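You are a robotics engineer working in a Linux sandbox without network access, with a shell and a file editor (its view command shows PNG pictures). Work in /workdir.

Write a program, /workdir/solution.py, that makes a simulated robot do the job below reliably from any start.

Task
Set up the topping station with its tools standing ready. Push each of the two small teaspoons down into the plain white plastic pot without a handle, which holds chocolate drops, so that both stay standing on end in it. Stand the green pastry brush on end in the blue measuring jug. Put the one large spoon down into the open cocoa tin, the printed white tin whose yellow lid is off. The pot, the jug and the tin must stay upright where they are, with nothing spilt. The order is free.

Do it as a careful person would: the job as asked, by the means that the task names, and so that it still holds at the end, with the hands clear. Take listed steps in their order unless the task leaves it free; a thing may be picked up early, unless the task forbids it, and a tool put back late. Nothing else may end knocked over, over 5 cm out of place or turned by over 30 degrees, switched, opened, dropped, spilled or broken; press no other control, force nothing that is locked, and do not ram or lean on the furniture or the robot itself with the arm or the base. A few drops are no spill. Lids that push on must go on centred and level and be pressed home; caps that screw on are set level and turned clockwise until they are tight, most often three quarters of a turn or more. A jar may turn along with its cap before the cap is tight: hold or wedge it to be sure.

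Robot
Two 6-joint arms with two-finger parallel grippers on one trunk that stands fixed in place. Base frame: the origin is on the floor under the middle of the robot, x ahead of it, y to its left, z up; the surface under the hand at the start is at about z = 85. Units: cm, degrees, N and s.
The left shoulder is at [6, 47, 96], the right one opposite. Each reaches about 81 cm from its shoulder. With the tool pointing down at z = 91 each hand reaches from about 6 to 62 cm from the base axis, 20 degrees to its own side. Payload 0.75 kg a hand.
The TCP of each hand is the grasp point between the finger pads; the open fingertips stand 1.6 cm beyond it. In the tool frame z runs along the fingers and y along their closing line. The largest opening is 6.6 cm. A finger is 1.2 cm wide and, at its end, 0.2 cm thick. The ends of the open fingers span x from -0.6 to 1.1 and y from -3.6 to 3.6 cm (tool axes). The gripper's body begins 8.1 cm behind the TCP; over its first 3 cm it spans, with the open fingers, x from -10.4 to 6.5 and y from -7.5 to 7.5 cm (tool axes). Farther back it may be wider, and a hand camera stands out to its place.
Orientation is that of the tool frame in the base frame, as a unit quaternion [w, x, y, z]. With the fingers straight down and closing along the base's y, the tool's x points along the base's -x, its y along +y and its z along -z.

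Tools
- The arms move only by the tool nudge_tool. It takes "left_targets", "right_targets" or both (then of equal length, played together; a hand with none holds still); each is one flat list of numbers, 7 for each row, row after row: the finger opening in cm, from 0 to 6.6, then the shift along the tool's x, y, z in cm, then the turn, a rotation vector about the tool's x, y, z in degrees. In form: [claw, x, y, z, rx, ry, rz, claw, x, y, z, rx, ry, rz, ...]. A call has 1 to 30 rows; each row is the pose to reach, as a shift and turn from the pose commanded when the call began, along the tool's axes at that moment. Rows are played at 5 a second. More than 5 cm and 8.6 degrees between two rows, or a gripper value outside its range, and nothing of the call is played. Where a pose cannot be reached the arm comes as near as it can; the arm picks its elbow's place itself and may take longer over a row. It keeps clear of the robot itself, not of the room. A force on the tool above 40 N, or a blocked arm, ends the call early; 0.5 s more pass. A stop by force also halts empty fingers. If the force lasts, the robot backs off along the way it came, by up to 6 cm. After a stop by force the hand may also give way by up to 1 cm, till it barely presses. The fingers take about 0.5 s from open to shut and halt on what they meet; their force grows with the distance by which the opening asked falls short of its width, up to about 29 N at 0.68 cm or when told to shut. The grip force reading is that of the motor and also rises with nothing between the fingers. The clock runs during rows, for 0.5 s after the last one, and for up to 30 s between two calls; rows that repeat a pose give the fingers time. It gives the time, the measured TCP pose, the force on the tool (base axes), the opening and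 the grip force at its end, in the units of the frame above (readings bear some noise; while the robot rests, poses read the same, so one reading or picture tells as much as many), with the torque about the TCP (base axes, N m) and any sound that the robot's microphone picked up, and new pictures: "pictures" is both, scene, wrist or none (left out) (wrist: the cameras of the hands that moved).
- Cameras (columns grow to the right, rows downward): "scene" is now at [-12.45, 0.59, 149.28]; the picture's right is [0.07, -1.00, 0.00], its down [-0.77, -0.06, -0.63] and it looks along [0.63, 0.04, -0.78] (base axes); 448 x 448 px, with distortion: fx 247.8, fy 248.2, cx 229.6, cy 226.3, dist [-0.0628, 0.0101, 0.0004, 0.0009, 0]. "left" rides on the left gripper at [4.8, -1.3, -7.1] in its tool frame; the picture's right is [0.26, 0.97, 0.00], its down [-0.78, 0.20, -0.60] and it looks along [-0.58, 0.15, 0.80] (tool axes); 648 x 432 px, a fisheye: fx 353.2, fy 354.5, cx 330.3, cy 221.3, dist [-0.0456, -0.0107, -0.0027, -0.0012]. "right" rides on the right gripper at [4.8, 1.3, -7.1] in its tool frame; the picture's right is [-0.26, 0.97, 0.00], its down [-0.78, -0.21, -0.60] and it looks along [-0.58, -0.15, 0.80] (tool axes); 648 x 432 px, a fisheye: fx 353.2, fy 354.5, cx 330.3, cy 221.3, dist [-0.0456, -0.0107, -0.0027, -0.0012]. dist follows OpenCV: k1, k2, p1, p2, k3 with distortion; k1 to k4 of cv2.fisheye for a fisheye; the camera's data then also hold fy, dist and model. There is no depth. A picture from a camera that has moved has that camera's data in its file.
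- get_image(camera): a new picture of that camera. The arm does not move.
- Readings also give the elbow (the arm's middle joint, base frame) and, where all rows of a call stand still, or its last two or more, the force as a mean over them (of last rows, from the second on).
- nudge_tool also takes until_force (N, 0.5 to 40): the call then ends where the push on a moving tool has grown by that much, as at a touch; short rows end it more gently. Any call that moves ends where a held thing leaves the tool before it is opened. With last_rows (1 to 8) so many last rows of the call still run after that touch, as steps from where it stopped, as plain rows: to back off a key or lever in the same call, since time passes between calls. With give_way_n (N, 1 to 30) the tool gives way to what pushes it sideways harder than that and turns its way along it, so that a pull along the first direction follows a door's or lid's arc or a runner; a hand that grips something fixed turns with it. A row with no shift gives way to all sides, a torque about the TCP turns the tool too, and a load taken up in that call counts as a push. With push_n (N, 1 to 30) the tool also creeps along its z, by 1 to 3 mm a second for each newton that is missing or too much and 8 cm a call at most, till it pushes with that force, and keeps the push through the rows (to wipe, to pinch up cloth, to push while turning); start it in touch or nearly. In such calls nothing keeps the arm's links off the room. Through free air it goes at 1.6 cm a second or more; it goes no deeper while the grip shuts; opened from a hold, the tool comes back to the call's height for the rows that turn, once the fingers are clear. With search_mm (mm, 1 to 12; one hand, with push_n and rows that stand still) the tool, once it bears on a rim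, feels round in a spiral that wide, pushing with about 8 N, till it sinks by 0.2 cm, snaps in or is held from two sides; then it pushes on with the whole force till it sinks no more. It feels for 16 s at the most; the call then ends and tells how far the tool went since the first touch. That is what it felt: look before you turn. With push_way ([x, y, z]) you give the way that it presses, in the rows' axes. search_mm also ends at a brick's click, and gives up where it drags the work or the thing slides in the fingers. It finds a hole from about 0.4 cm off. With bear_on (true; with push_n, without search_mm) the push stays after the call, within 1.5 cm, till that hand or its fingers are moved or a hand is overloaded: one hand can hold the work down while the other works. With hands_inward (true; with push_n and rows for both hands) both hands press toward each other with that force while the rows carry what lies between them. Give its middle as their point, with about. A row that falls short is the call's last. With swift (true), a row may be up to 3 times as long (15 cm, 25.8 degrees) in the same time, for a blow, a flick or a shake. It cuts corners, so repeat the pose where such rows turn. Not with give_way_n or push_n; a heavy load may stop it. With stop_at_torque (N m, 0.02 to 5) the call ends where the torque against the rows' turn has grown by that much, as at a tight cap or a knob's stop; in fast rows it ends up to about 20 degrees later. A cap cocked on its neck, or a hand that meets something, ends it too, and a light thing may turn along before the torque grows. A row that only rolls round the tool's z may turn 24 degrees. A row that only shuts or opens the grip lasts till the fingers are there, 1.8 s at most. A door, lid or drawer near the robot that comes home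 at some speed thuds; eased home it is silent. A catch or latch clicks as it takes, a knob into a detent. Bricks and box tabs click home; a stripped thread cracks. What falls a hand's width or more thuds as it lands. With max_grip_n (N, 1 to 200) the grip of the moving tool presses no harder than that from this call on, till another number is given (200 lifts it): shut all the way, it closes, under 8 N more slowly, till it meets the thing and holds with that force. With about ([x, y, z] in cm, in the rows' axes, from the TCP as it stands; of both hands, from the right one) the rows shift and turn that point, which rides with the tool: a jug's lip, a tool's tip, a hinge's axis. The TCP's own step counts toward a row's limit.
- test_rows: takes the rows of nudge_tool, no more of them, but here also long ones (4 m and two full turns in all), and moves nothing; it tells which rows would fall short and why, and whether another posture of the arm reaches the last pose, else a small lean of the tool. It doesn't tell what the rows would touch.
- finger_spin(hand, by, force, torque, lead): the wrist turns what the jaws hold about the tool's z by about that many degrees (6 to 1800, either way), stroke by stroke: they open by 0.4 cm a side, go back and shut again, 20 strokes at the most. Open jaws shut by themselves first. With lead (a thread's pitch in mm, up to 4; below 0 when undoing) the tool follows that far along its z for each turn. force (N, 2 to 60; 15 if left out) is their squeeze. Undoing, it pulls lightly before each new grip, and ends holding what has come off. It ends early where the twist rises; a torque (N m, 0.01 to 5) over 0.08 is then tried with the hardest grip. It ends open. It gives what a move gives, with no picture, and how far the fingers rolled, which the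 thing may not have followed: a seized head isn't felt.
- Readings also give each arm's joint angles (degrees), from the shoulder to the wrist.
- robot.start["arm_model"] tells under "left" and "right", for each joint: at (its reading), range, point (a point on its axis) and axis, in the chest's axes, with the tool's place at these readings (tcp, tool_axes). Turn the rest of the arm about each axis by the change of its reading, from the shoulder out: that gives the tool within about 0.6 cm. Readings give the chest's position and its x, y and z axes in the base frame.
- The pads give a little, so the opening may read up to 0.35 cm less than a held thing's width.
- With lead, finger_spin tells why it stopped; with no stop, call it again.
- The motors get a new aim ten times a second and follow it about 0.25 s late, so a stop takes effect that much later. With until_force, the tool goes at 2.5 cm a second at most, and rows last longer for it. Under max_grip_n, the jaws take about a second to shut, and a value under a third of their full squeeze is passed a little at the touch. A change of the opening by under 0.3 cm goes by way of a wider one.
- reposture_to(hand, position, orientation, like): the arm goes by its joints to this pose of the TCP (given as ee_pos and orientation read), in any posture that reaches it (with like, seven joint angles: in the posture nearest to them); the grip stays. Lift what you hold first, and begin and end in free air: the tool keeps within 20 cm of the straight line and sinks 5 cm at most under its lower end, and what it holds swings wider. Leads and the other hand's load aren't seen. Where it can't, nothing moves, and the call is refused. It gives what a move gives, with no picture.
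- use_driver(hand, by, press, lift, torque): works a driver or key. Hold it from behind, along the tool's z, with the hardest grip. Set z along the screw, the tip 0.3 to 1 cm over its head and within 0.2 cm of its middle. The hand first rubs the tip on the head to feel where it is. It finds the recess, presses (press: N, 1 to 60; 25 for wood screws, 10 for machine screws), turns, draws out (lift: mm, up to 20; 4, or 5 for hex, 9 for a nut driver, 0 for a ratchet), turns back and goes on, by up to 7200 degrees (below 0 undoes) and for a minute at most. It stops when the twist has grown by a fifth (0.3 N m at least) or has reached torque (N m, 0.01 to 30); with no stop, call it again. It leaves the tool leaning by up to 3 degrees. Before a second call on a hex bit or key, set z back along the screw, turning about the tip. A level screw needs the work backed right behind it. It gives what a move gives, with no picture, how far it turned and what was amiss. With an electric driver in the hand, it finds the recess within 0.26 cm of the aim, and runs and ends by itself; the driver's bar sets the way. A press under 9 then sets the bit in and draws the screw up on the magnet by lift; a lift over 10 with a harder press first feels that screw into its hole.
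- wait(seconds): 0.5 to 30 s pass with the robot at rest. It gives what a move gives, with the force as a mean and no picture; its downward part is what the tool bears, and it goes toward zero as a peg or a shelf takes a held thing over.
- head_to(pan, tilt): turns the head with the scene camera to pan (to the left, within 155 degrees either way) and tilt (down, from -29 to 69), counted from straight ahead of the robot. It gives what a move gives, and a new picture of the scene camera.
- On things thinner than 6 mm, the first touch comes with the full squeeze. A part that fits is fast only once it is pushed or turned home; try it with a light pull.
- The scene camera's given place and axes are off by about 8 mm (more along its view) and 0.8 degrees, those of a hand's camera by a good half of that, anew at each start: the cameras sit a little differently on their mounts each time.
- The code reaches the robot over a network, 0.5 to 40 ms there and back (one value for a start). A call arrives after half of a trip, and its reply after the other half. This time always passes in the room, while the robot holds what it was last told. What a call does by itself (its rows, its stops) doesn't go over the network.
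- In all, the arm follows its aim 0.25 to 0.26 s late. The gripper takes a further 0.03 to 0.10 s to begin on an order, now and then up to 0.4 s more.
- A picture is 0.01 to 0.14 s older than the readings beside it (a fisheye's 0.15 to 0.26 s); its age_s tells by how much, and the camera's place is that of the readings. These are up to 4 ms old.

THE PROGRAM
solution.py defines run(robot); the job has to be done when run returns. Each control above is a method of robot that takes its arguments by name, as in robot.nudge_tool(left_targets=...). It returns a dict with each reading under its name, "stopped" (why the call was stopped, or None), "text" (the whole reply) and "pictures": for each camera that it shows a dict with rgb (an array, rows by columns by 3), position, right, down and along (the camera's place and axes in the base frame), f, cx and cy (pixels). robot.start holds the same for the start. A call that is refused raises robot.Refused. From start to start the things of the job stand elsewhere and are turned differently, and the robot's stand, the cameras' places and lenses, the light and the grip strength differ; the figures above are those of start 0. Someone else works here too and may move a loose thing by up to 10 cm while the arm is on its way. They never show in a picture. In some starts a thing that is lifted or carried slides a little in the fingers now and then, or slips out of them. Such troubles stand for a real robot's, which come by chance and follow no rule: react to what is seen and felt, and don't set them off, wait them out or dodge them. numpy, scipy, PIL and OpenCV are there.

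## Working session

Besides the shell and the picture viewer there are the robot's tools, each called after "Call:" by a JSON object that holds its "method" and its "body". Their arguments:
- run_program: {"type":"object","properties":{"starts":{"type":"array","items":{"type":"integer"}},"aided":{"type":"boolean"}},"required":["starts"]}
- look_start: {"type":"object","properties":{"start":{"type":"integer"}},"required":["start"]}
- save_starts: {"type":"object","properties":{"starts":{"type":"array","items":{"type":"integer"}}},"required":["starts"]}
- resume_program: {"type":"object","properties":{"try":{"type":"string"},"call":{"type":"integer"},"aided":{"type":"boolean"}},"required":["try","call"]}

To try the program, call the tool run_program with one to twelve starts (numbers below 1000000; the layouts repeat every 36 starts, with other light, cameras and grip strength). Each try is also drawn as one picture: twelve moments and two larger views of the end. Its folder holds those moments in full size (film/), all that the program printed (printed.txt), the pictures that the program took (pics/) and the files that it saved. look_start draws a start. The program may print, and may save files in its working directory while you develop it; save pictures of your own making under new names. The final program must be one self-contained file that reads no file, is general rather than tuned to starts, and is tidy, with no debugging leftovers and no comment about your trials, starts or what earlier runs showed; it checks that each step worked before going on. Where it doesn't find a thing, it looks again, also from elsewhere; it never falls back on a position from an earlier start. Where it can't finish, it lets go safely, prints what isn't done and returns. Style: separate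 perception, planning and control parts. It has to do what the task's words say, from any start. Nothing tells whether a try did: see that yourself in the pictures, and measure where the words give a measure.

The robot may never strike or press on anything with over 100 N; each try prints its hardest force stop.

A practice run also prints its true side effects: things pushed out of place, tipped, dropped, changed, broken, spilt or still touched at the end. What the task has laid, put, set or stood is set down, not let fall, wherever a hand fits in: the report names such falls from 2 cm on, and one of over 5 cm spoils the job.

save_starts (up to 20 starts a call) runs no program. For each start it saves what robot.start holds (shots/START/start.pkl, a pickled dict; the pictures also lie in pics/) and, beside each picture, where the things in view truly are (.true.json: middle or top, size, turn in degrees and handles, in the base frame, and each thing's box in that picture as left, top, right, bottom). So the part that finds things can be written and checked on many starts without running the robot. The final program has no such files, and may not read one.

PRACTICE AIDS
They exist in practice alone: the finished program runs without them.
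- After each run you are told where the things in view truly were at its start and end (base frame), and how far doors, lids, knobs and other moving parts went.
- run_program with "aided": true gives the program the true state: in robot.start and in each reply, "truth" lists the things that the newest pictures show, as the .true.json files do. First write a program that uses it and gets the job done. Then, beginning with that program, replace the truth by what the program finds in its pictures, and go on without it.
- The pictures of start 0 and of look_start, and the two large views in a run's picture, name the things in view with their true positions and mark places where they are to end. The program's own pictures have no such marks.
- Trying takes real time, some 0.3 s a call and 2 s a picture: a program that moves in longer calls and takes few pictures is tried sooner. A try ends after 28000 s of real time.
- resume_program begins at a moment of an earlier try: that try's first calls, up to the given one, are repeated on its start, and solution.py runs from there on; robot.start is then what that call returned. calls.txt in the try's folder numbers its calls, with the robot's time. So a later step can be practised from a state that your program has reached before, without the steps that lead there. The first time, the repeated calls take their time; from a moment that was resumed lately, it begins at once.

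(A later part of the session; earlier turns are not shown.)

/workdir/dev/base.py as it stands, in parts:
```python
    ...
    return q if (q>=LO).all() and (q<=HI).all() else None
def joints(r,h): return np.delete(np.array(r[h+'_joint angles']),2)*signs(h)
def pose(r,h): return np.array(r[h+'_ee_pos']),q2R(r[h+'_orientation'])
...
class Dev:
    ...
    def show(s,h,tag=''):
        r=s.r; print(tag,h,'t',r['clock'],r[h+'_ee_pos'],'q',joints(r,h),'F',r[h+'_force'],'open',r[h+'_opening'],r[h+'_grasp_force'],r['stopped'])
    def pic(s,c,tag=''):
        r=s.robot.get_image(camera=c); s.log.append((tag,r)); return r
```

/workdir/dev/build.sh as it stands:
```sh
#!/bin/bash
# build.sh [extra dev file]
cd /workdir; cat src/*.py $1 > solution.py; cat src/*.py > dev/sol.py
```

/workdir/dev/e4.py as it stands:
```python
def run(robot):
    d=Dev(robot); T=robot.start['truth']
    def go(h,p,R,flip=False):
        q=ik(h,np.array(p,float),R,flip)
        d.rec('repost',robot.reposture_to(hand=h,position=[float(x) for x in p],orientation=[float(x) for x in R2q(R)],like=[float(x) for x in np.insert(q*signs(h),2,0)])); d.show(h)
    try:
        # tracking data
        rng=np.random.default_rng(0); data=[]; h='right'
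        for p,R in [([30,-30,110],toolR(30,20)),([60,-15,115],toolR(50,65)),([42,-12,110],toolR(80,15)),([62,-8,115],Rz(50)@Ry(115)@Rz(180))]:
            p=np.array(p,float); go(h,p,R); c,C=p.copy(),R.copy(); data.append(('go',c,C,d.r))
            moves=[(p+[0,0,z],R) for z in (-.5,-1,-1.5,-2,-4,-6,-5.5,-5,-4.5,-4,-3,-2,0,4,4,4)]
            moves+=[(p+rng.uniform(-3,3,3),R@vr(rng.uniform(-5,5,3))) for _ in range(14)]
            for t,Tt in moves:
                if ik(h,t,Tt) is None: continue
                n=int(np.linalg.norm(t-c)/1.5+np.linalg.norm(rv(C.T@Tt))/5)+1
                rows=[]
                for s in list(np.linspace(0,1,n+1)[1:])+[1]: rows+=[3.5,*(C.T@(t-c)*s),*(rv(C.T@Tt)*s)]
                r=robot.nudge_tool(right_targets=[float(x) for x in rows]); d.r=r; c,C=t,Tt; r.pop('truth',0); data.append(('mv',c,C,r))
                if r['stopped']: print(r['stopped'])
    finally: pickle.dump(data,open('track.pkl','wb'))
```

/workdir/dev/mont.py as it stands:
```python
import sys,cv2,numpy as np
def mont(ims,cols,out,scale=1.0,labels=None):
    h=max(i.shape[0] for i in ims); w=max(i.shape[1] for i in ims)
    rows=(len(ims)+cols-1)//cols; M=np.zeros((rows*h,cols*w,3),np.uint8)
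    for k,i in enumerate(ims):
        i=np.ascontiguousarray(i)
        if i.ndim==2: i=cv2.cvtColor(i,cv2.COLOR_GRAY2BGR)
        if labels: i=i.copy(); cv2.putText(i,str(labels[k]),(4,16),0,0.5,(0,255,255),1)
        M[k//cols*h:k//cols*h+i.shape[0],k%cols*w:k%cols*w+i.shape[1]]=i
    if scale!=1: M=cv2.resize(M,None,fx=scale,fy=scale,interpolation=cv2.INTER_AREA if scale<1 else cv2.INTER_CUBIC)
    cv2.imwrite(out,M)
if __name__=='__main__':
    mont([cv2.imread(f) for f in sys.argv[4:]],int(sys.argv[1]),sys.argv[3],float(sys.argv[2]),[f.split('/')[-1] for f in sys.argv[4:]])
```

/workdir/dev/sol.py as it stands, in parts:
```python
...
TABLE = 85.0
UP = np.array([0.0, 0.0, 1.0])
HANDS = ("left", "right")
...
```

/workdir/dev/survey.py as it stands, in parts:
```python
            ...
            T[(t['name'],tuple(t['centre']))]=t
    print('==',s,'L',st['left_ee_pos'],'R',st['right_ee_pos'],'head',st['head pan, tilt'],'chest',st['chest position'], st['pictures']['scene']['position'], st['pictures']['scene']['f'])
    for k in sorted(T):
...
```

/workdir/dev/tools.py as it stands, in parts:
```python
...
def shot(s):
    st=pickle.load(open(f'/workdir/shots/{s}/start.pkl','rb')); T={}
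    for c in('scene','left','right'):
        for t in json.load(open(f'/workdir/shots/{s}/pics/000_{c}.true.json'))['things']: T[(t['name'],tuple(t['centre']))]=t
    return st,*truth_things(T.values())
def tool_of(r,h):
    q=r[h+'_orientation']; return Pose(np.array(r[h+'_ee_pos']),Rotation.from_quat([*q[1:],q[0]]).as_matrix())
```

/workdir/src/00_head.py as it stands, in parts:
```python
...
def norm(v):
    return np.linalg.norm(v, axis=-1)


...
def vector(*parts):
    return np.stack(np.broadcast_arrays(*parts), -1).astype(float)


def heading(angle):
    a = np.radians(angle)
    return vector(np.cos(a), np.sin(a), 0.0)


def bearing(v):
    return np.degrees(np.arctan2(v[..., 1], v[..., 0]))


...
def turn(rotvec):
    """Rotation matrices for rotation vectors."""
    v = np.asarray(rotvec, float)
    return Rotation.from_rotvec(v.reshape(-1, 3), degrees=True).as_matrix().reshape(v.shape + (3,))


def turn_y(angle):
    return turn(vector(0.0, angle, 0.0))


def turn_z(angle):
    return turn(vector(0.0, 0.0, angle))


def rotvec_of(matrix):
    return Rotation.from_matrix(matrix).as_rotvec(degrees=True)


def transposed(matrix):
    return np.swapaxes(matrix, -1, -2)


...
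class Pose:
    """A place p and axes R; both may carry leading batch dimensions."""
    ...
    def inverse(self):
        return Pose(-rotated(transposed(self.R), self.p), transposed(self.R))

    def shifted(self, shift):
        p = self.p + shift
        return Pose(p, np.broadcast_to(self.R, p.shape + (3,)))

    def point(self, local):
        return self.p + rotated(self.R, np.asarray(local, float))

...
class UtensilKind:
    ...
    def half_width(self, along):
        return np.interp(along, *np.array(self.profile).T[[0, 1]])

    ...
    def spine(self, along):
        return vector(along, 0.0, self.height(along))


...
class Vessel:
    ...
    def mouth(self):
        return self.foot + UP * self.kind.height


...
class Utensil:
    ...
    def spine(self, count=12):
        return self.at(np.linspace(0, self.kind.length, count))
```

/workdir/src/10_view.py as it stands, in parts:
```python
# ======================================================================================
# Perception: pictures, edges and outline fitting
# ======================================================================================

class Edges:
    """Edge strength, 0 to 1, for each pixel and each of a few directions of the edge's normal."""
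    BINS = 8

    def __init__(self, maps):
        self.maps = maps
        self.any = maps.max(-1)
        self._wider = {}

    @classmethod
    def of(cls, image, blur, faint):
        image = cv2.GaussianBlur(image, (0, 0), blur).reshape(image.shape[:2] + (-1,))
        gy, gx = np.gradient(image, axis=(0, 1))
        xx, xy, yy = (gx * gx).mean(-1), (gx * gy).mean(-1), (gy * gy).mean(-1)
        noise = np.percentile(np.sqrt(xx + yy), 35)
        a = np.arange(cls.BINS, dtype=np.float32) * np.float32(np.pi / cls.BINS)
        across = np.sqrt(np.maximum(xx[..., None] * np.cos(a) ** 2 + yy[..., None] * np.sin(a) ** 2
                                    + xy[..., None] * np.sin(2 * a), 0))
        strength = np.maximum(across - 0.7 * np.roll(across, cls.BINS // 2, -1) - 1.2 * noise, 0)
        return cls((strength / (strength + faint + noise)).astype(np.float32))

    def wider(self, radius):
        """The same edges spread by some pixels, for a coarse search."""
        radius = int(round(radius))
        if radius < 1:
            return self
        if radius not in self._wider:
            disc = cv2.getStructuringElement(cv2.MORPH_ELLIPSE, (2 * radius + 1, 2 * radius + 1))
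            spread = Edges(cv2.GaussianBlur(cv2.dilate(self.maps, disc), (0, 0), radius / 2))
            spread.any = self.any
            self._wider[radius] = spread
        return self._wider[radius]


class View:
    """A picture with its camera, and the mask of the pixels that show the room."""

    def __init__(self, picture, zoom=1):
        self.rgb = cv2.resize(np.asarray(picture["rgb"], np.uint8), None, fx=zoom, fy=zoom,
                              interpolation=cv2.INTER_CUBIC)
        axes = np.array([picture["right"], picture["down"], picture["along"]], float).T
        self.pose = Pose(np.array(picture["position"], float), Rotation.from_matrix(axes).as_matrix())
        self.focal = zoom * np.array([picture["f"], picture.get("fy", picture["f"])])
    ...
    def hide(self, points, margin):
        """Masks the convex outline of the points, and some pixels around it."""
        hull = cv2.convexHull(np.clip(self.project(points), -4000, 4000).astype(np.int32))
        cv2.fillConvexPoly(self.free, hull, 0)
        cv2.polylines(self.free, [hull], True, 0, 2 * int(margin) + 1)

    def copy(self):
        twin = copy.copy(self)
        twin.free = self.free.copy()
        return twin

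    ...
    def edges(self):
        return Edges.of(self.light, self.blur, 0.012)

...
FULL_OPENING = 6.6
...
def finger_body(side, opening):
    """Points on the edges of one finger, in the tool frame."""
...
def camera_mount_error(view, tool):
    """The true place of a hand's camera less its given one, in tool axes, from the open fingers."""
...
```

View /workdir/dev/m.png

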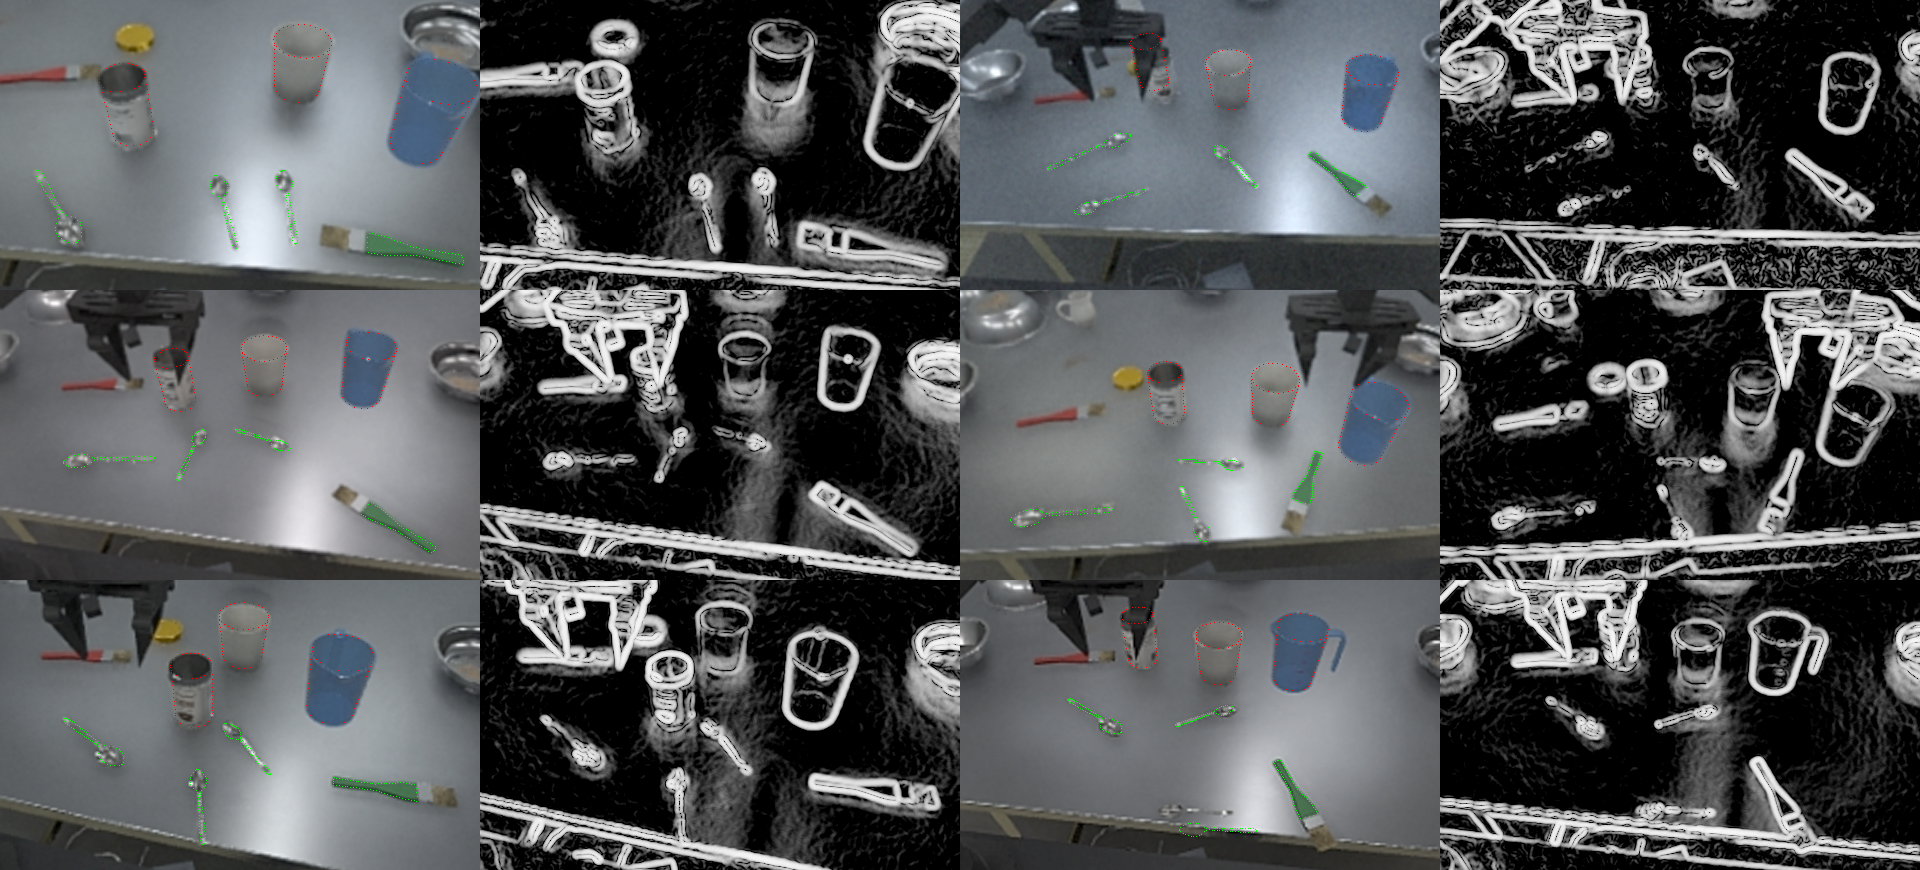

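```bash
cd /workdir; python3 - <<'E'
s=open('src/10_view.py').read()
a=s.index("class Edges:"); b=s.index("class View:")
s=s[:a]+'''class Edges:
    """Thin edges, 0 to 1, for each pixel and each of a few directions of the edge's normal.

    'any' tells how busy the picture is at each pixel, whatever the direction.
    """
    BINS = 8

    def __init__(self, maps, busy):
        self.maps = maps
        self.any = busy
        self._wider = {}

    @classmethod
    def of(cls, image, blur, faint):
        normals = heading(np.arange(cls.BINS) * 180 / cls.BINS)[:, :2].astype(np.float32)

        def slopes(picture):
            gy, gx = np.gradient(picture.reshape(picture.shape[:2] + (-1,)), axis=(0, 1))
            xx, xy, yy = (gx * gx).mean(-1), (gx * gy).mean(-1), (gy * gy).mean(-1)
            return np.sqrt(np.maximum([xx * c * c + 2 * xy * c * s + yy * s * s for c, s in normals], 0))

        sharp = cv2.GaussianBlur(image, (0, 0), blur)
        plain = slopes(sharp)
        across = np.minimum(plain, slopes(sharp - cv2.GaussianBlur(sharp, (0, 0), 3 * blur)))
        noise = np.percentile(across.max(0), 35)
        strength = np.maximum(across - 0.6 * np.roll(across, cls.BINS // 2, 0) - noise, 0)
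        strength /= strength + faint + 1.5 * noise
        maps = []
        for normal, slope, edge in zip(normals, plain, strength):
            ahead, behind = (cv2.warpAffine(slope, np.c_[np.eye(2), way * normal], slope.shape[::-1])
                             for way in (1, -1))
            thin = edge * (slope >= np.maximum(ahead, behind))
            maps.append(np.minimum(cv2.GaussianBlur(thin, (0, 0), 0.9 * blur) * 2.3 * blur, 1))
        busy = np.maximum(across.max(0) - 1.5 * noise, 0)
        return cls(np.dstack(maps).astype(np.float32), busy / (busy + faint + 1.5 * noise))

    def wider(self, radius):
        """The same edges spread by some pixels, for a coarse search."""
        radius = int(round(radius))
        if radius < 1:
            return self
        if radius not in self._wider:
            disc = cv2.getStructuringElement(cv2.MORPH_ELLIPSE, (2 * radius + 1, 2 * radius + 1))
            self._wider[radius] = Edges(cv2.GaussianBlur(cv2.dilate(self.maps, disc), (0, 0), radius / 2), self.any)
        return self._wider[radius]


'''+s[b:]
s=s.replace("Edges.of(self.light, self.blur, 0.012)","Edges.of(self.light, self.blur, 0.006)")
open('src/10_view.py','w').write(s)
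E
cat > src/20_arm.py <<'E'


# ======================================================================================
# Planning: the arm, its body and the room
# ======================================================================================

class Kinematics:
    """A six-joint arm with a spherical wrist. Angles count as on the right arm, the wrist bent down."""
    JOINTS = [0, 1, 3, 4, 5, 6]

    def __init__(self, model, chest):
        points, axes = np.array(model["point"]), np.array(model["axis"])
        upper, fore, hand = points[3] - points[1], points[5] - points[3], model["tcp"] - points[5]
        self.shoulder = points[1] + chest
        self.lengths = norm(np.array([upper, fore, hand]))
        self.crook = float(np.degrees(np.arctan2(np.cross(UP, upper) @ axes[1], upper[2])) - model["at"][1])
        self.signs = np.sign([axes[0, 2], 1, 1, axes[4] @ fore, 1, axes[6] @ hand])
        self.limits = np.array(model["range"])[self.JOINTS].T

    def angles(self, reading):
        return np.array(reading)[self.JOINTS] * self.signs

    def links(self, q):
        """The elbow, the wrist and the tool's pose."""
        waist = turn_z(q[..., 0])
        elbow = self.shoulder + (waist @ turn_y(q[..., 1] + self.crook))[..., 2] * self.lengths[0]
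        fore = waist @ turn_y(q[..., 1] + q[..., 2])
        wrist = elbow + fore[..., 2] * self.lengths[1]
        R = fore @ turn_z(q[..., 3]) @ turn_y(q[..., 4]) @ turn_z(q[..., 5])
        return elbow, wrist, Pose(wrist + R[..., 2] * self.lengths[2], R)

    def tool(self, q):
        return self.links(q)[2]

    def solve(self, tool):
        """Joint angles for tool poses, and their ease: 1 far from all limits, below 0 out of reach."""
        upper, fore, hand = self.lengths
        w = tool.p - tool.R[..., 2] * hand - self.shoulder
        bend = np.arccos(np.clip((norm(w) ** 2 - upper ** 2 - fore ** 2) / (2 * upper * fore), -1, 1))
        lean = np.arctan2(norm(w[..., :2]), w[..., 2]) - np.arctan2(fore * np.sin(bend), upper + fore * np.cos(bend))
        q1, q2, q3 = bearing(w), np.degrees(lean) - self.crook, np.degrees(bend) + self.crook
        M = transposed(turn_z(q1) @ turn_y(q2 + q3)) @ tool.R
        q = vector(q1, q2, q3, bearing(M[..., 2]), np.degrees(np.arccos(np.clip(M[..., 2, 2], -1, 1))),
                   np.degrees(np.arctan2(M[..., 2, 1], -M[..., 2, 0])))
        to_limit = np.minimum(q - self.limits[0], self.limits[1] - q).min(-1)
        ease = np.min([(upper + fore - 0.6 - norm(w)) / 3.5, (to_limit - 3) / 14, (q[..., 4] - 8) / 18,
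                       (100 - np.abs(q1)) / 10, (norm(w[..., :2]) - 6) / 6], 0)
        return q, np.minimum(ease, 1)


HAND_BALLS = np.array(
    [(x, y, -9.6, 2.0) for x in (-1.5, 1.5) for y in (-6.2, -3.0, 3.0, 6.2)]
    + [(5.3, 0, -8.3, 2.4), (-9.2, 0, -12.3, 2.9), (-5.5, 0, -13.3, 2.6),
       (0, 0, -11.5, 3.8), (0, 0, -16.0, 4.2), (0, 0, -20.0, 4.5)])
FINGER_BALLS = np.array([(0.25, 0.1, 1.1, 0.62), (0.2, 0.3, -0.2, 1.05), (0.1, 0.7, -2.1, 1.6),
                         (-1.0, 1.3, -4.2, 1.45), (1.0, 1.3, -4.2, 1.45),
                         (-1.5, 1.7, -6.1, 1.6), (1.5, 1.7, -6.1, 1.6)])


def finger_balls(opening):
    return np.concatenate([(FINGER_BALLS + [0, opening / 2, 0, 0]) * [1, side, 1, 1] for side in (-1, 1)])


def utensil_balls(kind, pose):
    along = np.linspace(0.5, kind.length - 0.8, 8)
    return np.c_[pose.points(kind.spine(along)), kind.half_width(along) + 0.4]


def body_balls(kinematics, q, carried):
    """Centres and radii of balls that cover an arm; 'carried' are further balls in the tool frame."""
    elbow, wrist, tool = kinematics.links(q)
    t = np.linspace(0, 1, 6)[1:, None]
    local = np.concatenate([carried, HAND_BALLS])
    centres = [tool.points(local[:, :3]), wrist[..., None, :] + (elbow - wrist)[..., None, :] * t,
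               elbow[..., None, :] + (kinematics.shoulder - elbow)[..., None, :] * t[:3]]
    return np.concatenate(centres, -2), np.concatenate([local[:, 3], np.full(8, 4.6)])


def vessel_columns(vessel):
    """Upright cylinders that cover a vessel, as rows of x, y, radius, bottom and top."""
    top = vessel.mouth[2]
    columns = [(*vessel.foot[:2], vessel.kind.rim_radius + 0.1, TABLE, top)]
    for way in heading(np.array(vessel.handle_bearings)):
        columns += [(*(vessel.foot + out * way)[:2], 1.4, TABLE + 4, top) for out in (-5.6, 7.0, 9.0)]
    return np.array(columns)


def column_gaps(columns, centres):
    """The distance from each point to the nearest column."""
    gaps = np.full(centres.shape[:-1], 99.0)
    for x, y, radius, bottom, top in columns:
        out = np.hypot(centres[..., 0] - x, centres[..., 1] - y) - radius
        over = np.maximum(centres[..., 2] - top, bottom - centres[..., 2])
        gaps = np.minimum(gaps, np.hypot(np.maximum(out, 0), np.maximum(over, 0)) + np.minimum(np.maximum(out, over), 0))
    return gaps


def ball_gaps(balls, centres):
    """The distance from each point to the nearest ball."""
    gaps = np.full(centres.shape[:-1], 99.0)
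    for centre, radius in zip(*balls):
        gaps = np.minimum(gaps, norm(centres - centre) - radius)
    return gaps


@dataclass
class Room:
    """What an arm must keep clear of: columns, the other arm, and low things anywhere on the table."""
    columns: np.ndarray
    other_arm: tuple
    LOW_THINGS = 6.0
    ARM_GAP = 3.0

    def clearance(self, centres, radii, floor=TABLE + LOW_THINGS):
        gaps = np.minimum(column_gaps(self.columns, centres), centres[..., 2] - floor)
        return (np.minimum(gaps, ball_gaps(self.other_arm, centres) - self.ARM_GAP) - radii).min(-1)


def strain(ease):
    """The cost of an ease or a clearance given as a share of the comfortable one."""
    return np.where(ease > 0, 4 * (1 - np.clip(ease, 0, 1)) ** 2, np.inf)


def plan_path(kinematics, room, carried, start, goal):
    """Joint waypoints from start to goal that keep clear of the room, or None."""
    rng = np.random.default_rng(0)
    ends = np.array([start, goal])
    end_gaps = room.clearance(*body_balls(kinematics, ends, carried))
    end_balls = body_balls(kinematics, ends, carried)[0]
    t = np.linspace(0, 1, 15)[:-1, None]

    def costs(vias):
        knots = np.concatenate([np.tile(start, (len(vias), 1, 1)), vias, np.tile(goal, (len(vias), 1, 1))], 1)
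        legs = np.diff(knots, axis=1)
        q = (knots[:, :-1, None] + legs[:, :, None] * t).reshape(len(vias), -1, 6)
        centres, radii = body_balls(kinematics, q, carried)
        away = norm(centres[..., None, :, :] - end_balls).max(-1)
        wanted = np.minimum((end_gaps + 0.25 * away).min(-1) - 0.3, 4.0)
        lack = np.maximum(wanted - room.clearance(centres, radii), 0).max(-1)
        return norm(legs * [2, 2, 1.5, 0.5, 0.8, 0.4]).sum(-1) + 150 * lack, lack

    low = np.maximum(kinematics.limits[0] + 4, [-100, -70, 30, -180, 12, -180])
    high = kinematics.limits[1] - 4
    best = start + np.outer((1 / 3, 2 / 3), goal - start)
    cost, lack = (value[0] for value in costs(best[None]))
    for spread in (1.0, 1.0, 0.5, 0.5, 0.25, 1.5, 1.0, 0.5, 0.25, 0.12):
        if lack == 0:
            break
        noise = rng.normal(size=(90, 2, 6)) * [14, 16, 18, 25, 22, 30] * spread * rng.uniform(0.3, 1.2, (90, 1, 1))
        near_ends = ends + (best - ends) * rng.uniform(0, 1.2, (90, 2, 1))
        vias = np.clip(np.where(rng.random((90, 1, 1)) < 0.5, best, near_ends) + noise, low, high)
        tried, lacks = costs(vias)
        if tried.min() < cost:
            best, cost, lack = vias[tried.argmin()], tried.min(), lacks[tried.argmin()]
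    return np.array([*best, goal]) if lack < 1.5 else None
E
cat > src/30_control.py <<'E'


# ======================================================================================
# Control: moving the soft arms
# ======================================================================================

class Trouble(Exception):
    """A step did not work; the job looks anew and tries again."""


class Link:
    """The robot with its newest readings."""

    def __init__(self, robot):
        self.robot = robot
        self.readings = dict(robot.start)

    def call(self, name, **arguments):
        try:
            reply = getattr(self.robot, name)(**arguments)
        except self.robot.Refused as refusal:
            raise Trouble(f"{name} was refused: {refusal}") from refusal
        self.readings.update(reply)
        return reply

    def picture(self, camera):
        return self.call("get_image", camera=camera)["pictures"][camera]


def subdivided(kinematics, knots, step, swing):
    """Joint knots with more between them, so that the tool goes at most 'step' cm and 'swing' degrees."""
    path = [knots[0]]
    for a, b in zip(knots, knots[1:]):
        t = np.linspace(0, 1, 9)[:, None]
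        tools = kinematics.tool(a + (b - a) * t)
        turned = norm(rotvec_of(transposed(tools.R[:-1]) @ tools.R[1:]))
        need = 8 * max(norm(np.diff(tools.p, axis=0)).max() / step, turned.max() / swing, np.abs(b - a).max() / 90)
        path += list(a + (b - a) * np.linspace(0, 1, int(need) + 2)[1:, None])
    return np.array(path)


class Arm:
    """One arm. Each joint trails its command by its friction, which the commands make up for."""

    def __init__(self, link, hand):
        self.link, self.hand = link, hand
        self.kinematics = Kinematics(link.readings["arm_model"][hand], np.array(link.readings["chest position"]))
        self.command = self.q
        self.ways = np.zeros(6)
        self.bias = -self.trail(self.q, self.ways)
        self.claw = FULL_OPENING
        self.mount_errors = []
        self.load = None

    @property
    def q(self):
        return self.kinematics.angles(self.link.readings[self.hand + "_joint angles"])

    @property
    def tool(self):
        return self.kinematics.tool(self.q)

    @property
    def opening(self):
        return self.link.readings[self.hand + "_opening"]

    def carried(self):
        """Balls that cover the fingers and what they hold, in the tool frame."""
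        fingers = finger_balls(self.opening)
        return np.concatenate([fingers, utensil_balls(self.load.kind, self.load.pose)]) if self.load else fingers

    def balls(self):
        return body_balls(self.kinematics, self.q, self.carried())

    def trail(self, q, ways):
        """The reading less the command, for joints that last moved in the given ways (1 or -1)."""
        elbow, wrist, tool = self.kinematics.links(q)
        out = heading(q[0])
        load = ((elbow - self.kinematics.shoulder) @ out + 0.5 * (wrist - elbow) @ out + 0.15 * (tool.p - wrist) @ out) / 30
        middle = np.array([0, 0.2 + 1.0 * load, 0.43, 0, 0.1, 0])
        friction = np.array([0.14, 0.45 + 0.6 * abs(load), 0.33, 0.16, 0.2, 0.25])
        return middle - friction * ways

    def follow(self, knots, step=3.5, learn=True, start=None):
        """Moves through joint knots. With 'start', goes on from that aim, as when pressing on something."""
        before = self.q
        path = subdivided(self.kinematics, [before if start is None else start, *knots], step, 2.1 * step)
        commands, reached = [self.command], path[0].copy()
        moved = np.zeros(6)
        for i, q in enumerate(path[1:], 1):
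            ahead = path[min(i + 1, len(path) - 1)] - reached
            ways = np.where(np.abs(ahead) > 0.15, np.sign(ahead), self.ways)
            if (ways != self.ways).any():
                commands.append(reached - self.trail(reached, ways) - self.bias)
            aim = np.where(ways * (q - reached) > 0, q, reached)
            moved = np.where(ways != self.ways, 0, moved) + np.abs(aim - reached)
            self.ways, reached = ways, aim
            commands.append(reached - self.trail(reached, ways) - self.bias)
        commands = np.clip(commands, self.kinematics.limits[0] + 0.5, self.kinematics.limits[1] - 0.5)
        self.play([*subdivided(self.kinematics, commands, 4.7, 8.2)[1:], commands[-1]])
        if learn:
            miss = self.q - self.command - self.trail(self.q, self.ways) - self.bias
            self.bias += np.where(moved > 0.25, 0.8, 0.4) * miss

    def play(self, commands):
        """Plays joint commands as rows of the tool."""
        for i in range(0, len(commands), 30):
            chunk = np.array(commands[i:i + 30])
            relative = self.kinematics.tool(self.command).inverse() @ self.kinematics.tool(chunk)
            rows = np.c_[np.full(len(chunk), self.claw), relative.p, rotvec_of(relative.R)]
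            reply = self.link.call("nudge_tool", **{self.hand + "_targets": rows.ravel().tolist()})
            self.command = chunk[-1]
            if reply["stopped"] or np.abs(self.q - self.command).max() > 12:
                self.take_bearings()
                raise Trouble(f"the {self.hand} arm was stopped: {reply['stopped']}")

    def take_bearings(self):
        """After a stop the command is unknown: takes it from the readings."""
        self.command, self.ways = self.q, np.zeros(6)
        self.bias = -self.trail(self.q, self.ways)

    def grip(self, claw):
        self.claw = claw
        self.play([self.command] * 4)

    def line(self, start, goal):
        """Joint knots along a straight line of the tool."""
        swing = rotvec_of(start.R.T @ goal.R)
        t = np.linspace(0, 1, int(norm(goal.p - start.p) / 1.5 + norm(swing) / 4) + 2)[1:, None]
        knots, ease = self.kinematics.solve(Pose(start.p + (goal.p - start.p) * t, start.R @ turn(swing * t)))
        if ease.min() < -0.15 or np.abs(np.diff(np.vstack([self.q, knots]), axis=0)).max() > 60:
            raise Trouble(f"the {self.hand} hand cannot go straight there")
        return knots

    def slide_to(self, goal, step=1.5, within=0.25):
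        """Goes straight to a pose through free air and corrects until it is there."""
        for _ in range(3):
            self.follow(self.line(self.tool, goal), step)
            if norm(self.tool.p - goal.p) < within:
                return
        if norm(self.tool.p - goal.p) > 1.5:
            raise Trouble(f"the {self.hand} hand was held up on its way")

    def press(self, way, most, lag=0.5, step=0.35):
        """Creeps along a way until the hand falls behind by 'lag' cm. Tells whether it met something."""
        origin = self.tool
        aim, q = origin, self.q
        for depth in np.linspace(0, most, int(np.ceil(most / step)) + 1)[1:]:
            goal = origin.shifted(way * depth)
            knots = self.line(aim, goal)
            self.follow(knots, 1.0, learn=False, start=q)
            aim, q = goal, knots[-1]
            if depth - (self.tool.p - origin.p) @ way > lag:
                return True
        return False

    def view(self):
        """A picture of the hand's camera, set right by the fingers and with the fingers masked."""
        view, tool = View(self.link.picture(self.hand)), self.tool
        if self.opening > FULL_OPENING - 0.1 and len(self.mount_errors) < 5:
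            error = camera_mount_error(view, tool)
            self.mount_errors += [] if error is None else [error]
        if self.mount_errors:
            view.pose = view.pose.shifted(tool.R @ np.median(self.mount_errors, 0))
        for side in (-1, 1):
            view.hide(tool.point(finger_body(side, self.opening)), 5 if self.mount_errors else 20)
        return view
E
cat > dev/logger.py <<'E'


import pickle as _pk, sys as _sys
class Logged:
    def __init__(s,robot): s.robot=robot; s.start=robot.start; s.Refused=robot.Refused; s.log=[('start',{},robot.start)]; s.notes=[]
    def __getattr__(s,n):
        def f(**k):
            r=getattr(s.robot,n)(**k); s.log.append((n,k,{a:b for a,b in r.items()})); return r
        return f
    def save(s): _pk.dump(dict(log=s.log,notes=s.notes),open('log.pkl','wb'))
E
cat > dev/e5.py <<'E'
def run(robot):
    robot=Logged(robot); link=Link(robot); arms={h:Arm(link,h) for h in HANDS}
    try:
        for h,arm in arms.items():
            arm.follow([np.array([0,-45,105,0,110,0.])]); print(h,arm.q,arm.tool.p,arm.command)
        link.call('head_to',pan=0,tilt=44)
        rng=np.random.default_rng(1)
        for h,arm in arms.items():
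            sg=1 if h=='left' else -1
            for q in ([-40*sg,-5,80,0,85,0],[-35*sg,30,55,40,40,-40],[-45*sg,15,70,-20,70,40],[-25*sg,-20,100,10,80,-40],[-30*sg,35,35,-30,50,40],[-40*sg,10,65,10,90,0],[-45*sg,-10,85,20,60,20],[-50*sg,20,50,-20,80,-20],[0,-45,105,0,110,0]):
                q=np.array(q,float); arm.follow([q]); robot.notes.append((h,arm.q,arm.command.copy(),arm.ways.copy(),q)); e1=arm.tool.p-arm.kinematics.tool(q).p
                if q[0]==0: break
                g=arm.tool.shifted(rng.uniform(-1,1,3)); arm.follow(arm.line(arm.tool,g),1.5); e2=arm.tool.p-g.p
                g=arm.tool.shifted(np.array([0,0,-6.])); arm.follow(arm.line(arm.tool,g),1.5); e3=arm.tool.p-g.p; robot.notes.append((h,arm.q,arm.command.copy(),arm.ways.copy(),None))
                print(h,e1.round(2),e2.round(2),e3.round(2))
                if q[0] in(-40*sg,) and q[1]<0: arm.view()
    finally: robot.save()
E
cat dev/logger.py dev/e5.py > dev/x.py; dev/build.sh dev/x.py; cd dev; python3 - <<'E'
from tools import *
st,U,V=shot(3)
for h in HANDS:
    k=Kinematics(st['arm_model'][h],np.array(st['chest position'])); q=k.angles(st[h+'_joint angles']); print(k.crook,k.signs,k.lengths,k.tool(q).p,st[h+'_ee_pos'],k.solve(tool_of(st,h)),q)
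for q in ([-40,-5,80,0,85,0],[-35,30,55,40,40,-40],[-45,15,70,-20,70,40],[-25,-20,100,10,80,-40],[-30,35,35,-30,50,40],[-40,10,65,10,90,0],[-45,-10,85,20,60,20],[-50,20,50,-20,80,-20]):
    q=np.array(q,float)*[-1,1,1,1,1,1]; c,r=body_balls(k,q,finger_balls(6.6)); print(k.tool(q).p,(c[:,2]-r)[:-3].min().round(1))
E
```

```text
11.214647053074518 [-1.  1.  1. -1.  1. -1.] [30.58 30.   19.97] [ 30.02  47.01 115.83] [30.04, 47.02, 115.82] (array([  0.14, -19.31,  90.82,  -0.12, 108.83,   0.22]), np.float64(1.0)) [  0.1 -19.3  90.8  -0.1 108.9   0.2]
11.22472568203569 [1. 1. 1. 1. 1. 1.] [30.59 30.   19.98] [ 31.76 -30.94 120.33] [31.79, -30.94, 120.36] (array([ 31.99,  -3.68,  65.82,  -0.12, 118.33,  31.93]), np.float64(0.3335633522365019)) [ 32.   -3.6  65.8  -0.1 118.5  31.9]
[ 35.98 -21.85 115.4 ] 113.7
[ 55.46  -2.3  113.15] 109.5
[ 47.14 -14.95 109.07] 107.4
[ 33.26 -30.52 112.96] 110.9
[ 67.75 -20.19 119.36] 112.6
[ 38.36 -15.33 113.27] 111.0
[ 32.58 -12.06 121.22] 117.9
[ 45.64 -10.24 116.23] 113.0
```

```bash
cd /workdir
tail -5 solution.py
```

```text
                g=arm.tool.shifted(rng.uniform(-1,1,3)); arm.follow(arm.line(arm.tool,g),1.5); e2=arm.tool.p-g.p
                g=arm.tool.shifted(np.array([0,0,-6.])); arm.follow(arm.line(arm.tool,g),1.5); e3=arm.tool.p-g.p; robot.notes.append((h,arm.q,arm.command.copy(),arm.ways.copy(),None))
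                print(h,e1.round(2),e2.round(2),e3.round(2))
                if q[0] in(-40*sg,) and q[1]<0: arm.view()
    finally: robot.save()
```

Call:
{"method": "run_program", "body": {"starts": [5,8,22,34], "aided": true}}

```text
start 5: the program ran to its end; ended at 116 s after 55 calls; force stops 0; side effects: none; picture: runs/008_start5/film.png
truly, at the start (base frame, cm): teaspoon middle [43.7, 7.7, 85.7], turned 42.0 degrees; chocolate drop pot middle [67.8, 10.8, 90.5], turned -57.0 degrees; teaspoon middle [34.5, 31.6, 85.7], turned 117.0 degrees; pastry brush middle [40.5, -15.6, 85.5], turned -137.0 degrees; measuring jug middle [61.8, -22.7, 92.2], turned -38.0 degrees; spoon middle [47.2, 41.6, 85.9], turned -60.0 degrees; cocoa tin middle [68.8, 28.9, 91.3], turned -66.0 degrees
truly, at the end (base frame, cm): teaspoon middle [43.7, 7.7, 85.7], turned 42.0 degrees; chocolate drop pot middle [67.8, 10.8, 90.5], turned -57.0 degrees; teaspoon middle [34.5, 31.6, 85.7], turned 117.0 degrees; pastry brush middle [40.5, -15.6, 85.5], turned -137.0 degrees; measuring jug middle [68.0, -21.8, 92.2], turned -37.0 degrees; spoon middle [47.2, 41.6, 85.9], turned -60.0 degrees; cocoa tin middle [68.8, 28.9, 91.3], turned -66.0 degrees
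left [  3.1 -44.7 105.3  -1.4 109.8   2.4] [ 18.60377329  47.21261203 116.53316625] [  0.14       -44.68688773 105.33         0.         109.8
   0.25      ]
right [-1.000e-01 -4.480e+01  1.051e+02  1.000e-01  1.099e+02  1.000e-01] [ 18.5414836  -46.99911494 116.65615141] [ 0.00000000e+00 -4.50715684e+01  1.05330000e+02  0.00000000e+00
  1.10200000e+02  1.00000000e-01]
left [-1.07 -1.1  -0.  ] [-0.19 -0.25 -0.02] [ 0.  -0.   0.1]
left [-0.07 -0.12 -0.42] [ 0.07  0.   -0.07] [0.08 0.09 0.29]
left [0.13 0.12 0.05] [ 0.03  0.03 -0.08] [ 0.04  0.03 -0.13]
left [ 0.01 -0.1  -0.15] [ 0.04  0.14 -0.  ] [-0.01  0.06 -0.1 ]
left [-0.18 -0.05 -0.01] [ 0.02 -0.04  0.03] [ 0.   -0.02  0.07]
left [-0.02 -0.01  0.14] [-0.09  0.09 -0.03] [ 0.11 -0.07  0.08]
left [-0.02  0.04 -0.14] [ 0.    0.11 -0.01] [-0.02 -0.14  0.19]
left [-0.12 -0.19 -0.04] [ 0.16  0.07 -0.11] [-0.13  0.    0.13]
right [-0.13  0.11 -0.25] [ 0.11 -0.17 -0.03] [0.06 0.01 0.16]
right [ 0.17 -0.19 -0.27] [0.01 0.02 0.29] [ 0.13 -0.15 -0.06]
right [-0.27  0.2  -0.05] [0.02 0.03 0.02] [ 0.08 -0.18 -0.11]
right [ 0.03  0.01 -0.02] [-0.05  0.02  0.  ] [0.03 0.01 0.06]
right [ 0.11 -0.07 -0.11] [ 0.05 -0.02  0.15] [-0.19  0.07 -0.17]
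right [-0.02  0.07  0.  ] [ 0.04 -0.1   0.01] [-0.08  0.14 -0.09]
right [-0.09 -0.05 -0.19] [ 0.01  0.01 -0.07] [ 0.17 -0.07  0.21]
right [ 0.02 -0.03 -0.23] [-0.03 -0.12  0.02] [-0.01  0.09  0.06]

start 8: the program ran to its end; ended at 116 s after 55 calls; force stops 0; side effects: none; picture: runs/008_start8/film.png
truly, at the start (base frame, cm): teaspoon middle [48.9, 12.7, 85.7], turned -111.0 degrees; chocolate drop pot middle [68.3, 14.5, 90.5], turned -120.0 degrees; teaspoon middle [42.0, 26.4, 85.7], turned -9.0 degrees; pastry brush middle [31.4, -13.5, 85.5], turned 58.0 degrees; measuring jug middle [69.0, -9.0, 92.2], turned 25.0 degrees; spoon middle [37.7, 43.0, 85.9], turned 103.0 degrees; cocoa tin middle [60.2, 34.7, 91.3], turned 5.0 degrees; shallow steel basin middle [39.4, -66.7, 87.7], turned -90.0 degrees; tapered steel bowl middle [57.1, -48.0, 88.0], turned -90.0 degrees
truly, at the end (base frame, cm): teaspoon middle [48.9, 12.7, 85.7], turned -111.0 degrees; chocolate drop pot middle [68.3, 14.5, 90.5], turned -120.0 degrees; teaspoon middle [42.0, 26.4, 85.7], turned -9.0 degrees; pastry brush middle [31.4, -13.5, 85.5], turned 58.0 degrees; measuring jug middle [69.0, -9.0, 92.2], turned 25.0 degrees; spoon middle [37.7, 43.0, 85.9], turned 103.0 degrees; cocoa tin middle [60.2, 34.7, 91.3], turned 5.0 degrees; shallow steel basin middle [39.4, -66.7, 87.7], turned -90.0 degrees
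left [  2.9 -44.9 105.5  -1.4 109.7   2.5] [ 18.55474554  47.17529556 116.49120257] [  0.14       -44.78143809 105.33         0.         109.8
   0.25      ]
right [ -0.7 -45.2 105.5   0.  109.9  -0.7] [ 18.37824907 -47.15111419 116.55381923] [-1.00000000e-01 -4.50711871e+01  1.05330000e+02  0.00000000e+00
  1.10200000e+02 -2.50000000e-01]
left [-0.71 -1.01  0.09] [-0.22 -0.32  0.06] [-0.08  0.07 -0.04]
left [-0.17 -0.38 -0.14] [-0.01 -0.   -0.08] [0.06 0.18 0.23]
left [0.03 0.08 0.01] [-0.    0.01 -0.04] [0.17 0.03 0.16]
left [ 0.07 -0.19 -0.19] [ 0.09  0.11 -0.03] [ 0.01  0.   -0.01]
left [-0.07 -0.15  0.1 ] [-0.19 -0.04  0.07] [-0.01  0.08 -0.04]
left [-0.   -0.17  0.02] [-0.07  0.14 -0.12] [-0.08 -0.12  0.18]
left [ 0.01  0.11 -0.12] [-0.05  0.11 -0.17] [ 0.02 -0.2  -0.1 ]
left [-0.14 -0.13  0.3 ] [-0.03  0.   -0.05] [ 0.   -0.08  0.23]
right [-0.13  0.25 -0.13] [ 0.15  0.02 -0.09] [ 0.16 -0.12  0.23]
right [ 0.24 -0.26 -0.39] [0.15 0.1  0.31] [ 0.15 -0.08  0.04]
right [-0.54  0.22 -0.31] [-0.13  0.05 -0.15] [ 0.13 -0.14  0.2 ]
right [ 0.01 -0.1  -0.1 ] [-0.05  0.04 -0.14] [0.02 0.03 0.12]
right [-0.02 -0.05 -0.2 ] [0.05 0.06 0.15] [ 0.   -0.06 -0.02]
right [ 0.15 -0.07  0.19] [-0.04 -0.   -0.13] [ 0.01  0.23 -0.04]
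right [-0.22  0.09 -0.03] [ 0.03 -0.07 -0.24] [ 0.06 -0.06  0.13]
right [-0.03 -0.12 -0.05] [-0.04  0.06 -0.02] [0.05 0.15 0.05]

start 22: the program ran to its end; ended at 117 s after 55 calls; force stops 0; side effects: none; picture: runs/008_start22/film.png
truly, at the start (base frame, cm): teaspoon middle [41.0, -5.0, 85.7], turned -100.0 degrees; chocolate drop pot middle [56.0, -20.4, 90.5], turned 79.0 degrees; teaspoon middle [28.7, -0.8, 85.7], turned -160.0 degrees; pastry brush middle [33.1, -23.6, 85.5], turned 151.0 degrees; measuring jug middle [45.3, -39.1, 92.2], turned -5.0 degrees; spoon middle [30.2, 23.8, 85.9], turned 99.0 degrees; cocoa tin middle [57.3, 3.8, 91.3], turned 11.0 degrees; pastry brush middle [57.7, 30.0, 85.5], turned -78.0 degrees
truly, at the end (base frame, cm): teaspoon middle [41.0, -5.0, 85.7], turned -100.0 degrees; chocolate drop pot middle [56.0, -20.4, 90.5], turned 79.0 degrees; teaspoon middle [28.7, -0.8, 85.7], turned -160.0 degrees; pastry brush middle [33.1, -23.6, 85.5], turned 151.0 degrees; measuring jug middle [45.3, -39.1, 92.2], turned -5.0 degrees; spoon middle [30.2, 23.8, 85.9], turned 99.0 degrees; cocoa tin middle [57.3, 3.8, 91.3], turned 11.0 degrees
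left [ -0.9 -45.1 105.1   0.3 110.1  -0.6] [ 18.36968448  46.88389022 116.72444562] [-1.00000000e-01 -4.50712078e+01  1.05330000e+02  1.00000000e-01
  1.10200000e+02 -1.00000000e-01]
right [ -2.1 -44.5 105.2   0.9 110.   -1.8] [ 18.60377739 -47.1872001  116.54574951] [ -0.14      -44.7080017 105.33       -0.16      109.8        -0.25     ]
left [ 0.21 -0.04 -0.36] [-0.02  0.06  0.15] [ 0.04  0.   -0.04]
left [ 0.02  0.18 -0.18] [ 0.06 -0.02  0.03] [0.15 0.2  0.2 ]
left [ 0.46  0.11 -0.26] [-0.06  0.09 -0.01] [-0.06  0.2   0.05]
left [-0.17 -0.46 -0.05] [0.07 0.04 0.12] [-0.07  0.12 -0.06]
left [ 0.28  0.18 -0.18] [0.11 0.16 0.02] [0.18 0.29 0.04]
left [-0.39 -0.39 -0.22] [-0.02  0.   -0.03] [-0.17 -0.13 -0.01]
left [-0.13 -0.18 -0.25] [-0.03  0.1   0.07] [-0.1   0.05  0.16]
left [ 0.47  0.15 -0.01] [-0.04 -0.03  0.02] [-0.05 -0.    0.14]
right [-0.81  0.87  0.04] [-0.09  0.16  0.05] [ 0.01  0.   -0.07]
right [ 0.12 -0.12  0.28] [-0.08  0.02 -0.11] [-0.05 -0.08 -0.02]
right [-0.1   0.08  0.01] [ 0.07  0.01 -0.06] [0.12 0.01 0.1 ]
right [ 0.15 -0.22 -0.11] [-0.03  0.02 -0.04] [-0.01 -0.14 -0.  ]
right [-0.3   0.54 -0.03] [0.07 0.08 0.11] [-0.12  0.19 -0.05]
right [ 0.23 -0.26 -0.14] [-0.04 -0.1  -0.11] [-0.03  0.13 -0.01]
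right [-0.04  0.1  -0.2 ] [-0.04 -0.02  0.06] [ 0.24 -0.18  0.08]
right [-0.08 -0.05  0.23] [ 0.07 -0.05  0.13] [ 0.02  0.   -0.12]

start 34: the program ran to its end; ended at 118 s after 55 calls; force stops 0; side effects: none; picture: runs/008_start34/film.png
truly, at the start (base frame, cm): teaspoon middle [50.5, 8.8, 85.7], turned -69.0 degrees; chocolate drop pot middle [66.4, 7.9, 90.5], turned -43.0 degrees; teaspoon middle [25.8, 7.9, 85.7], turned 97.0 degrees; pastry brush middle [30.4, -11.4, 85.5], turned -154.0 degrees; measuring jug middle [66.3, -11.9, 92.2], turned -86.0 degrees; spoon middle [47.8, 34.2, 85.9], turned -125.0 degrees; cocoa tin middle [69.6, 27.4, 91.3], turned -136.0 degrees; tapered steel bowl middle [57.1, -63.0, 88.0], turned -90.0 degrees
truly, at the end (base frame, cm): teaspoon middle [50.5, 8.8, 85.7], turned -69.0 degrees; chocolate drop pot middle [66.4, 7.9, 90.5], turned -43.0 degrees; teaspoon middle [25.8, 7.9, 85.7], turned 97.0 degrees; pastry brush middle [30.4, -11.4, 85.5], turned -154.0 degrees; measuring jug middle [66.3, -11.9, 92.2], turned -86.0 degrees; spoon middle [47.8, 34.2, 85.9], turned -125.0 degrees; cocoa tin middle [69.6, 27.4, 91.3], turned -136.0 degrees
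left [  2.  -44.8 105.6  -1.  110.    1.6] [ 18.46545213  47.1177685  116.39802173] [  0.14       -44.61605429 105.33         0.         109.8
   0.25      ]
right [ -0.8 -45.1 105.2   0.2 109.8  -0.7] [ 18.45429592 -47.09841742 116.67983951] [-1.0000000e-01 -4.5071297e+01  1.0533000e+02  0.0000000e+00
  1.1020000e+02 -2.5000000e-01]
left [-0.6 -0.7  0. ] [-0.12 -0.24  0.07] [0.02 0.02 0.01]
left [ 0.    0.03 -0.14] [ 0.19 -0.06 -0.12] [0.05 0.02 0.08]
left [ 0.07  0.36 -0.12] [-0.07  0.06 -0.15] [ 0.23  0.05 -0.01]
left [-0.14  0.   -0.23] [0.08 0.01 0.08] [-0.09  0.11 -0.08]
left [-0.03 -0.26 -0.07] [-0.06  0.03 -0.01] [-0.19  0.12 -0.17]
left [ 0.21 -0.15  0.19] [-0.06 -0.05 -0.1 ] [-0.05  0.    0.12]
left [-0.11  0.02 -0.05] [-0.1   0.16  0.18] [-0.02  0.   -0.05]
left [-0.01 -0.15  0.04] [ 0.11 -0.03  0.12] [-0.09  0.09 -0.22]
right [-0.16  0.22 -0.53] [ 0.07 -0.01  0.02] [ 0.15 -0.17  0.31]
right [ 0.09 -0.17 -0.12] [0.14 0.01 0.43] [ 0.2  -0.18 -0.32]
right [-0.22  0.16 -0.15] [-0.11  0.11  0.01] [ 0.07 -0.3  -0.06]
right [-0.03  0.16 -0.12] [-0.06  0.   -0.31] [ 0.08 -0.08  0.39]
right [ 0.24 -0.29 -0.29] [-0.2   0.08  0.45] [-0.11 -0.02 -0.18]
right [ 0.22 -0.06 -0.03] [-0.14  0.08 -0.17] [0.   0.11 0.3 ]
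right [ 0.03  0.21 -0.26] [-0.07 -0.16 -0.21] [ 0.12 -0.15  0.38]
right [ 0.09  0.01 -0.37] [ 0.07 -0.04 -0.12] [0.   0.08 0.28]
```

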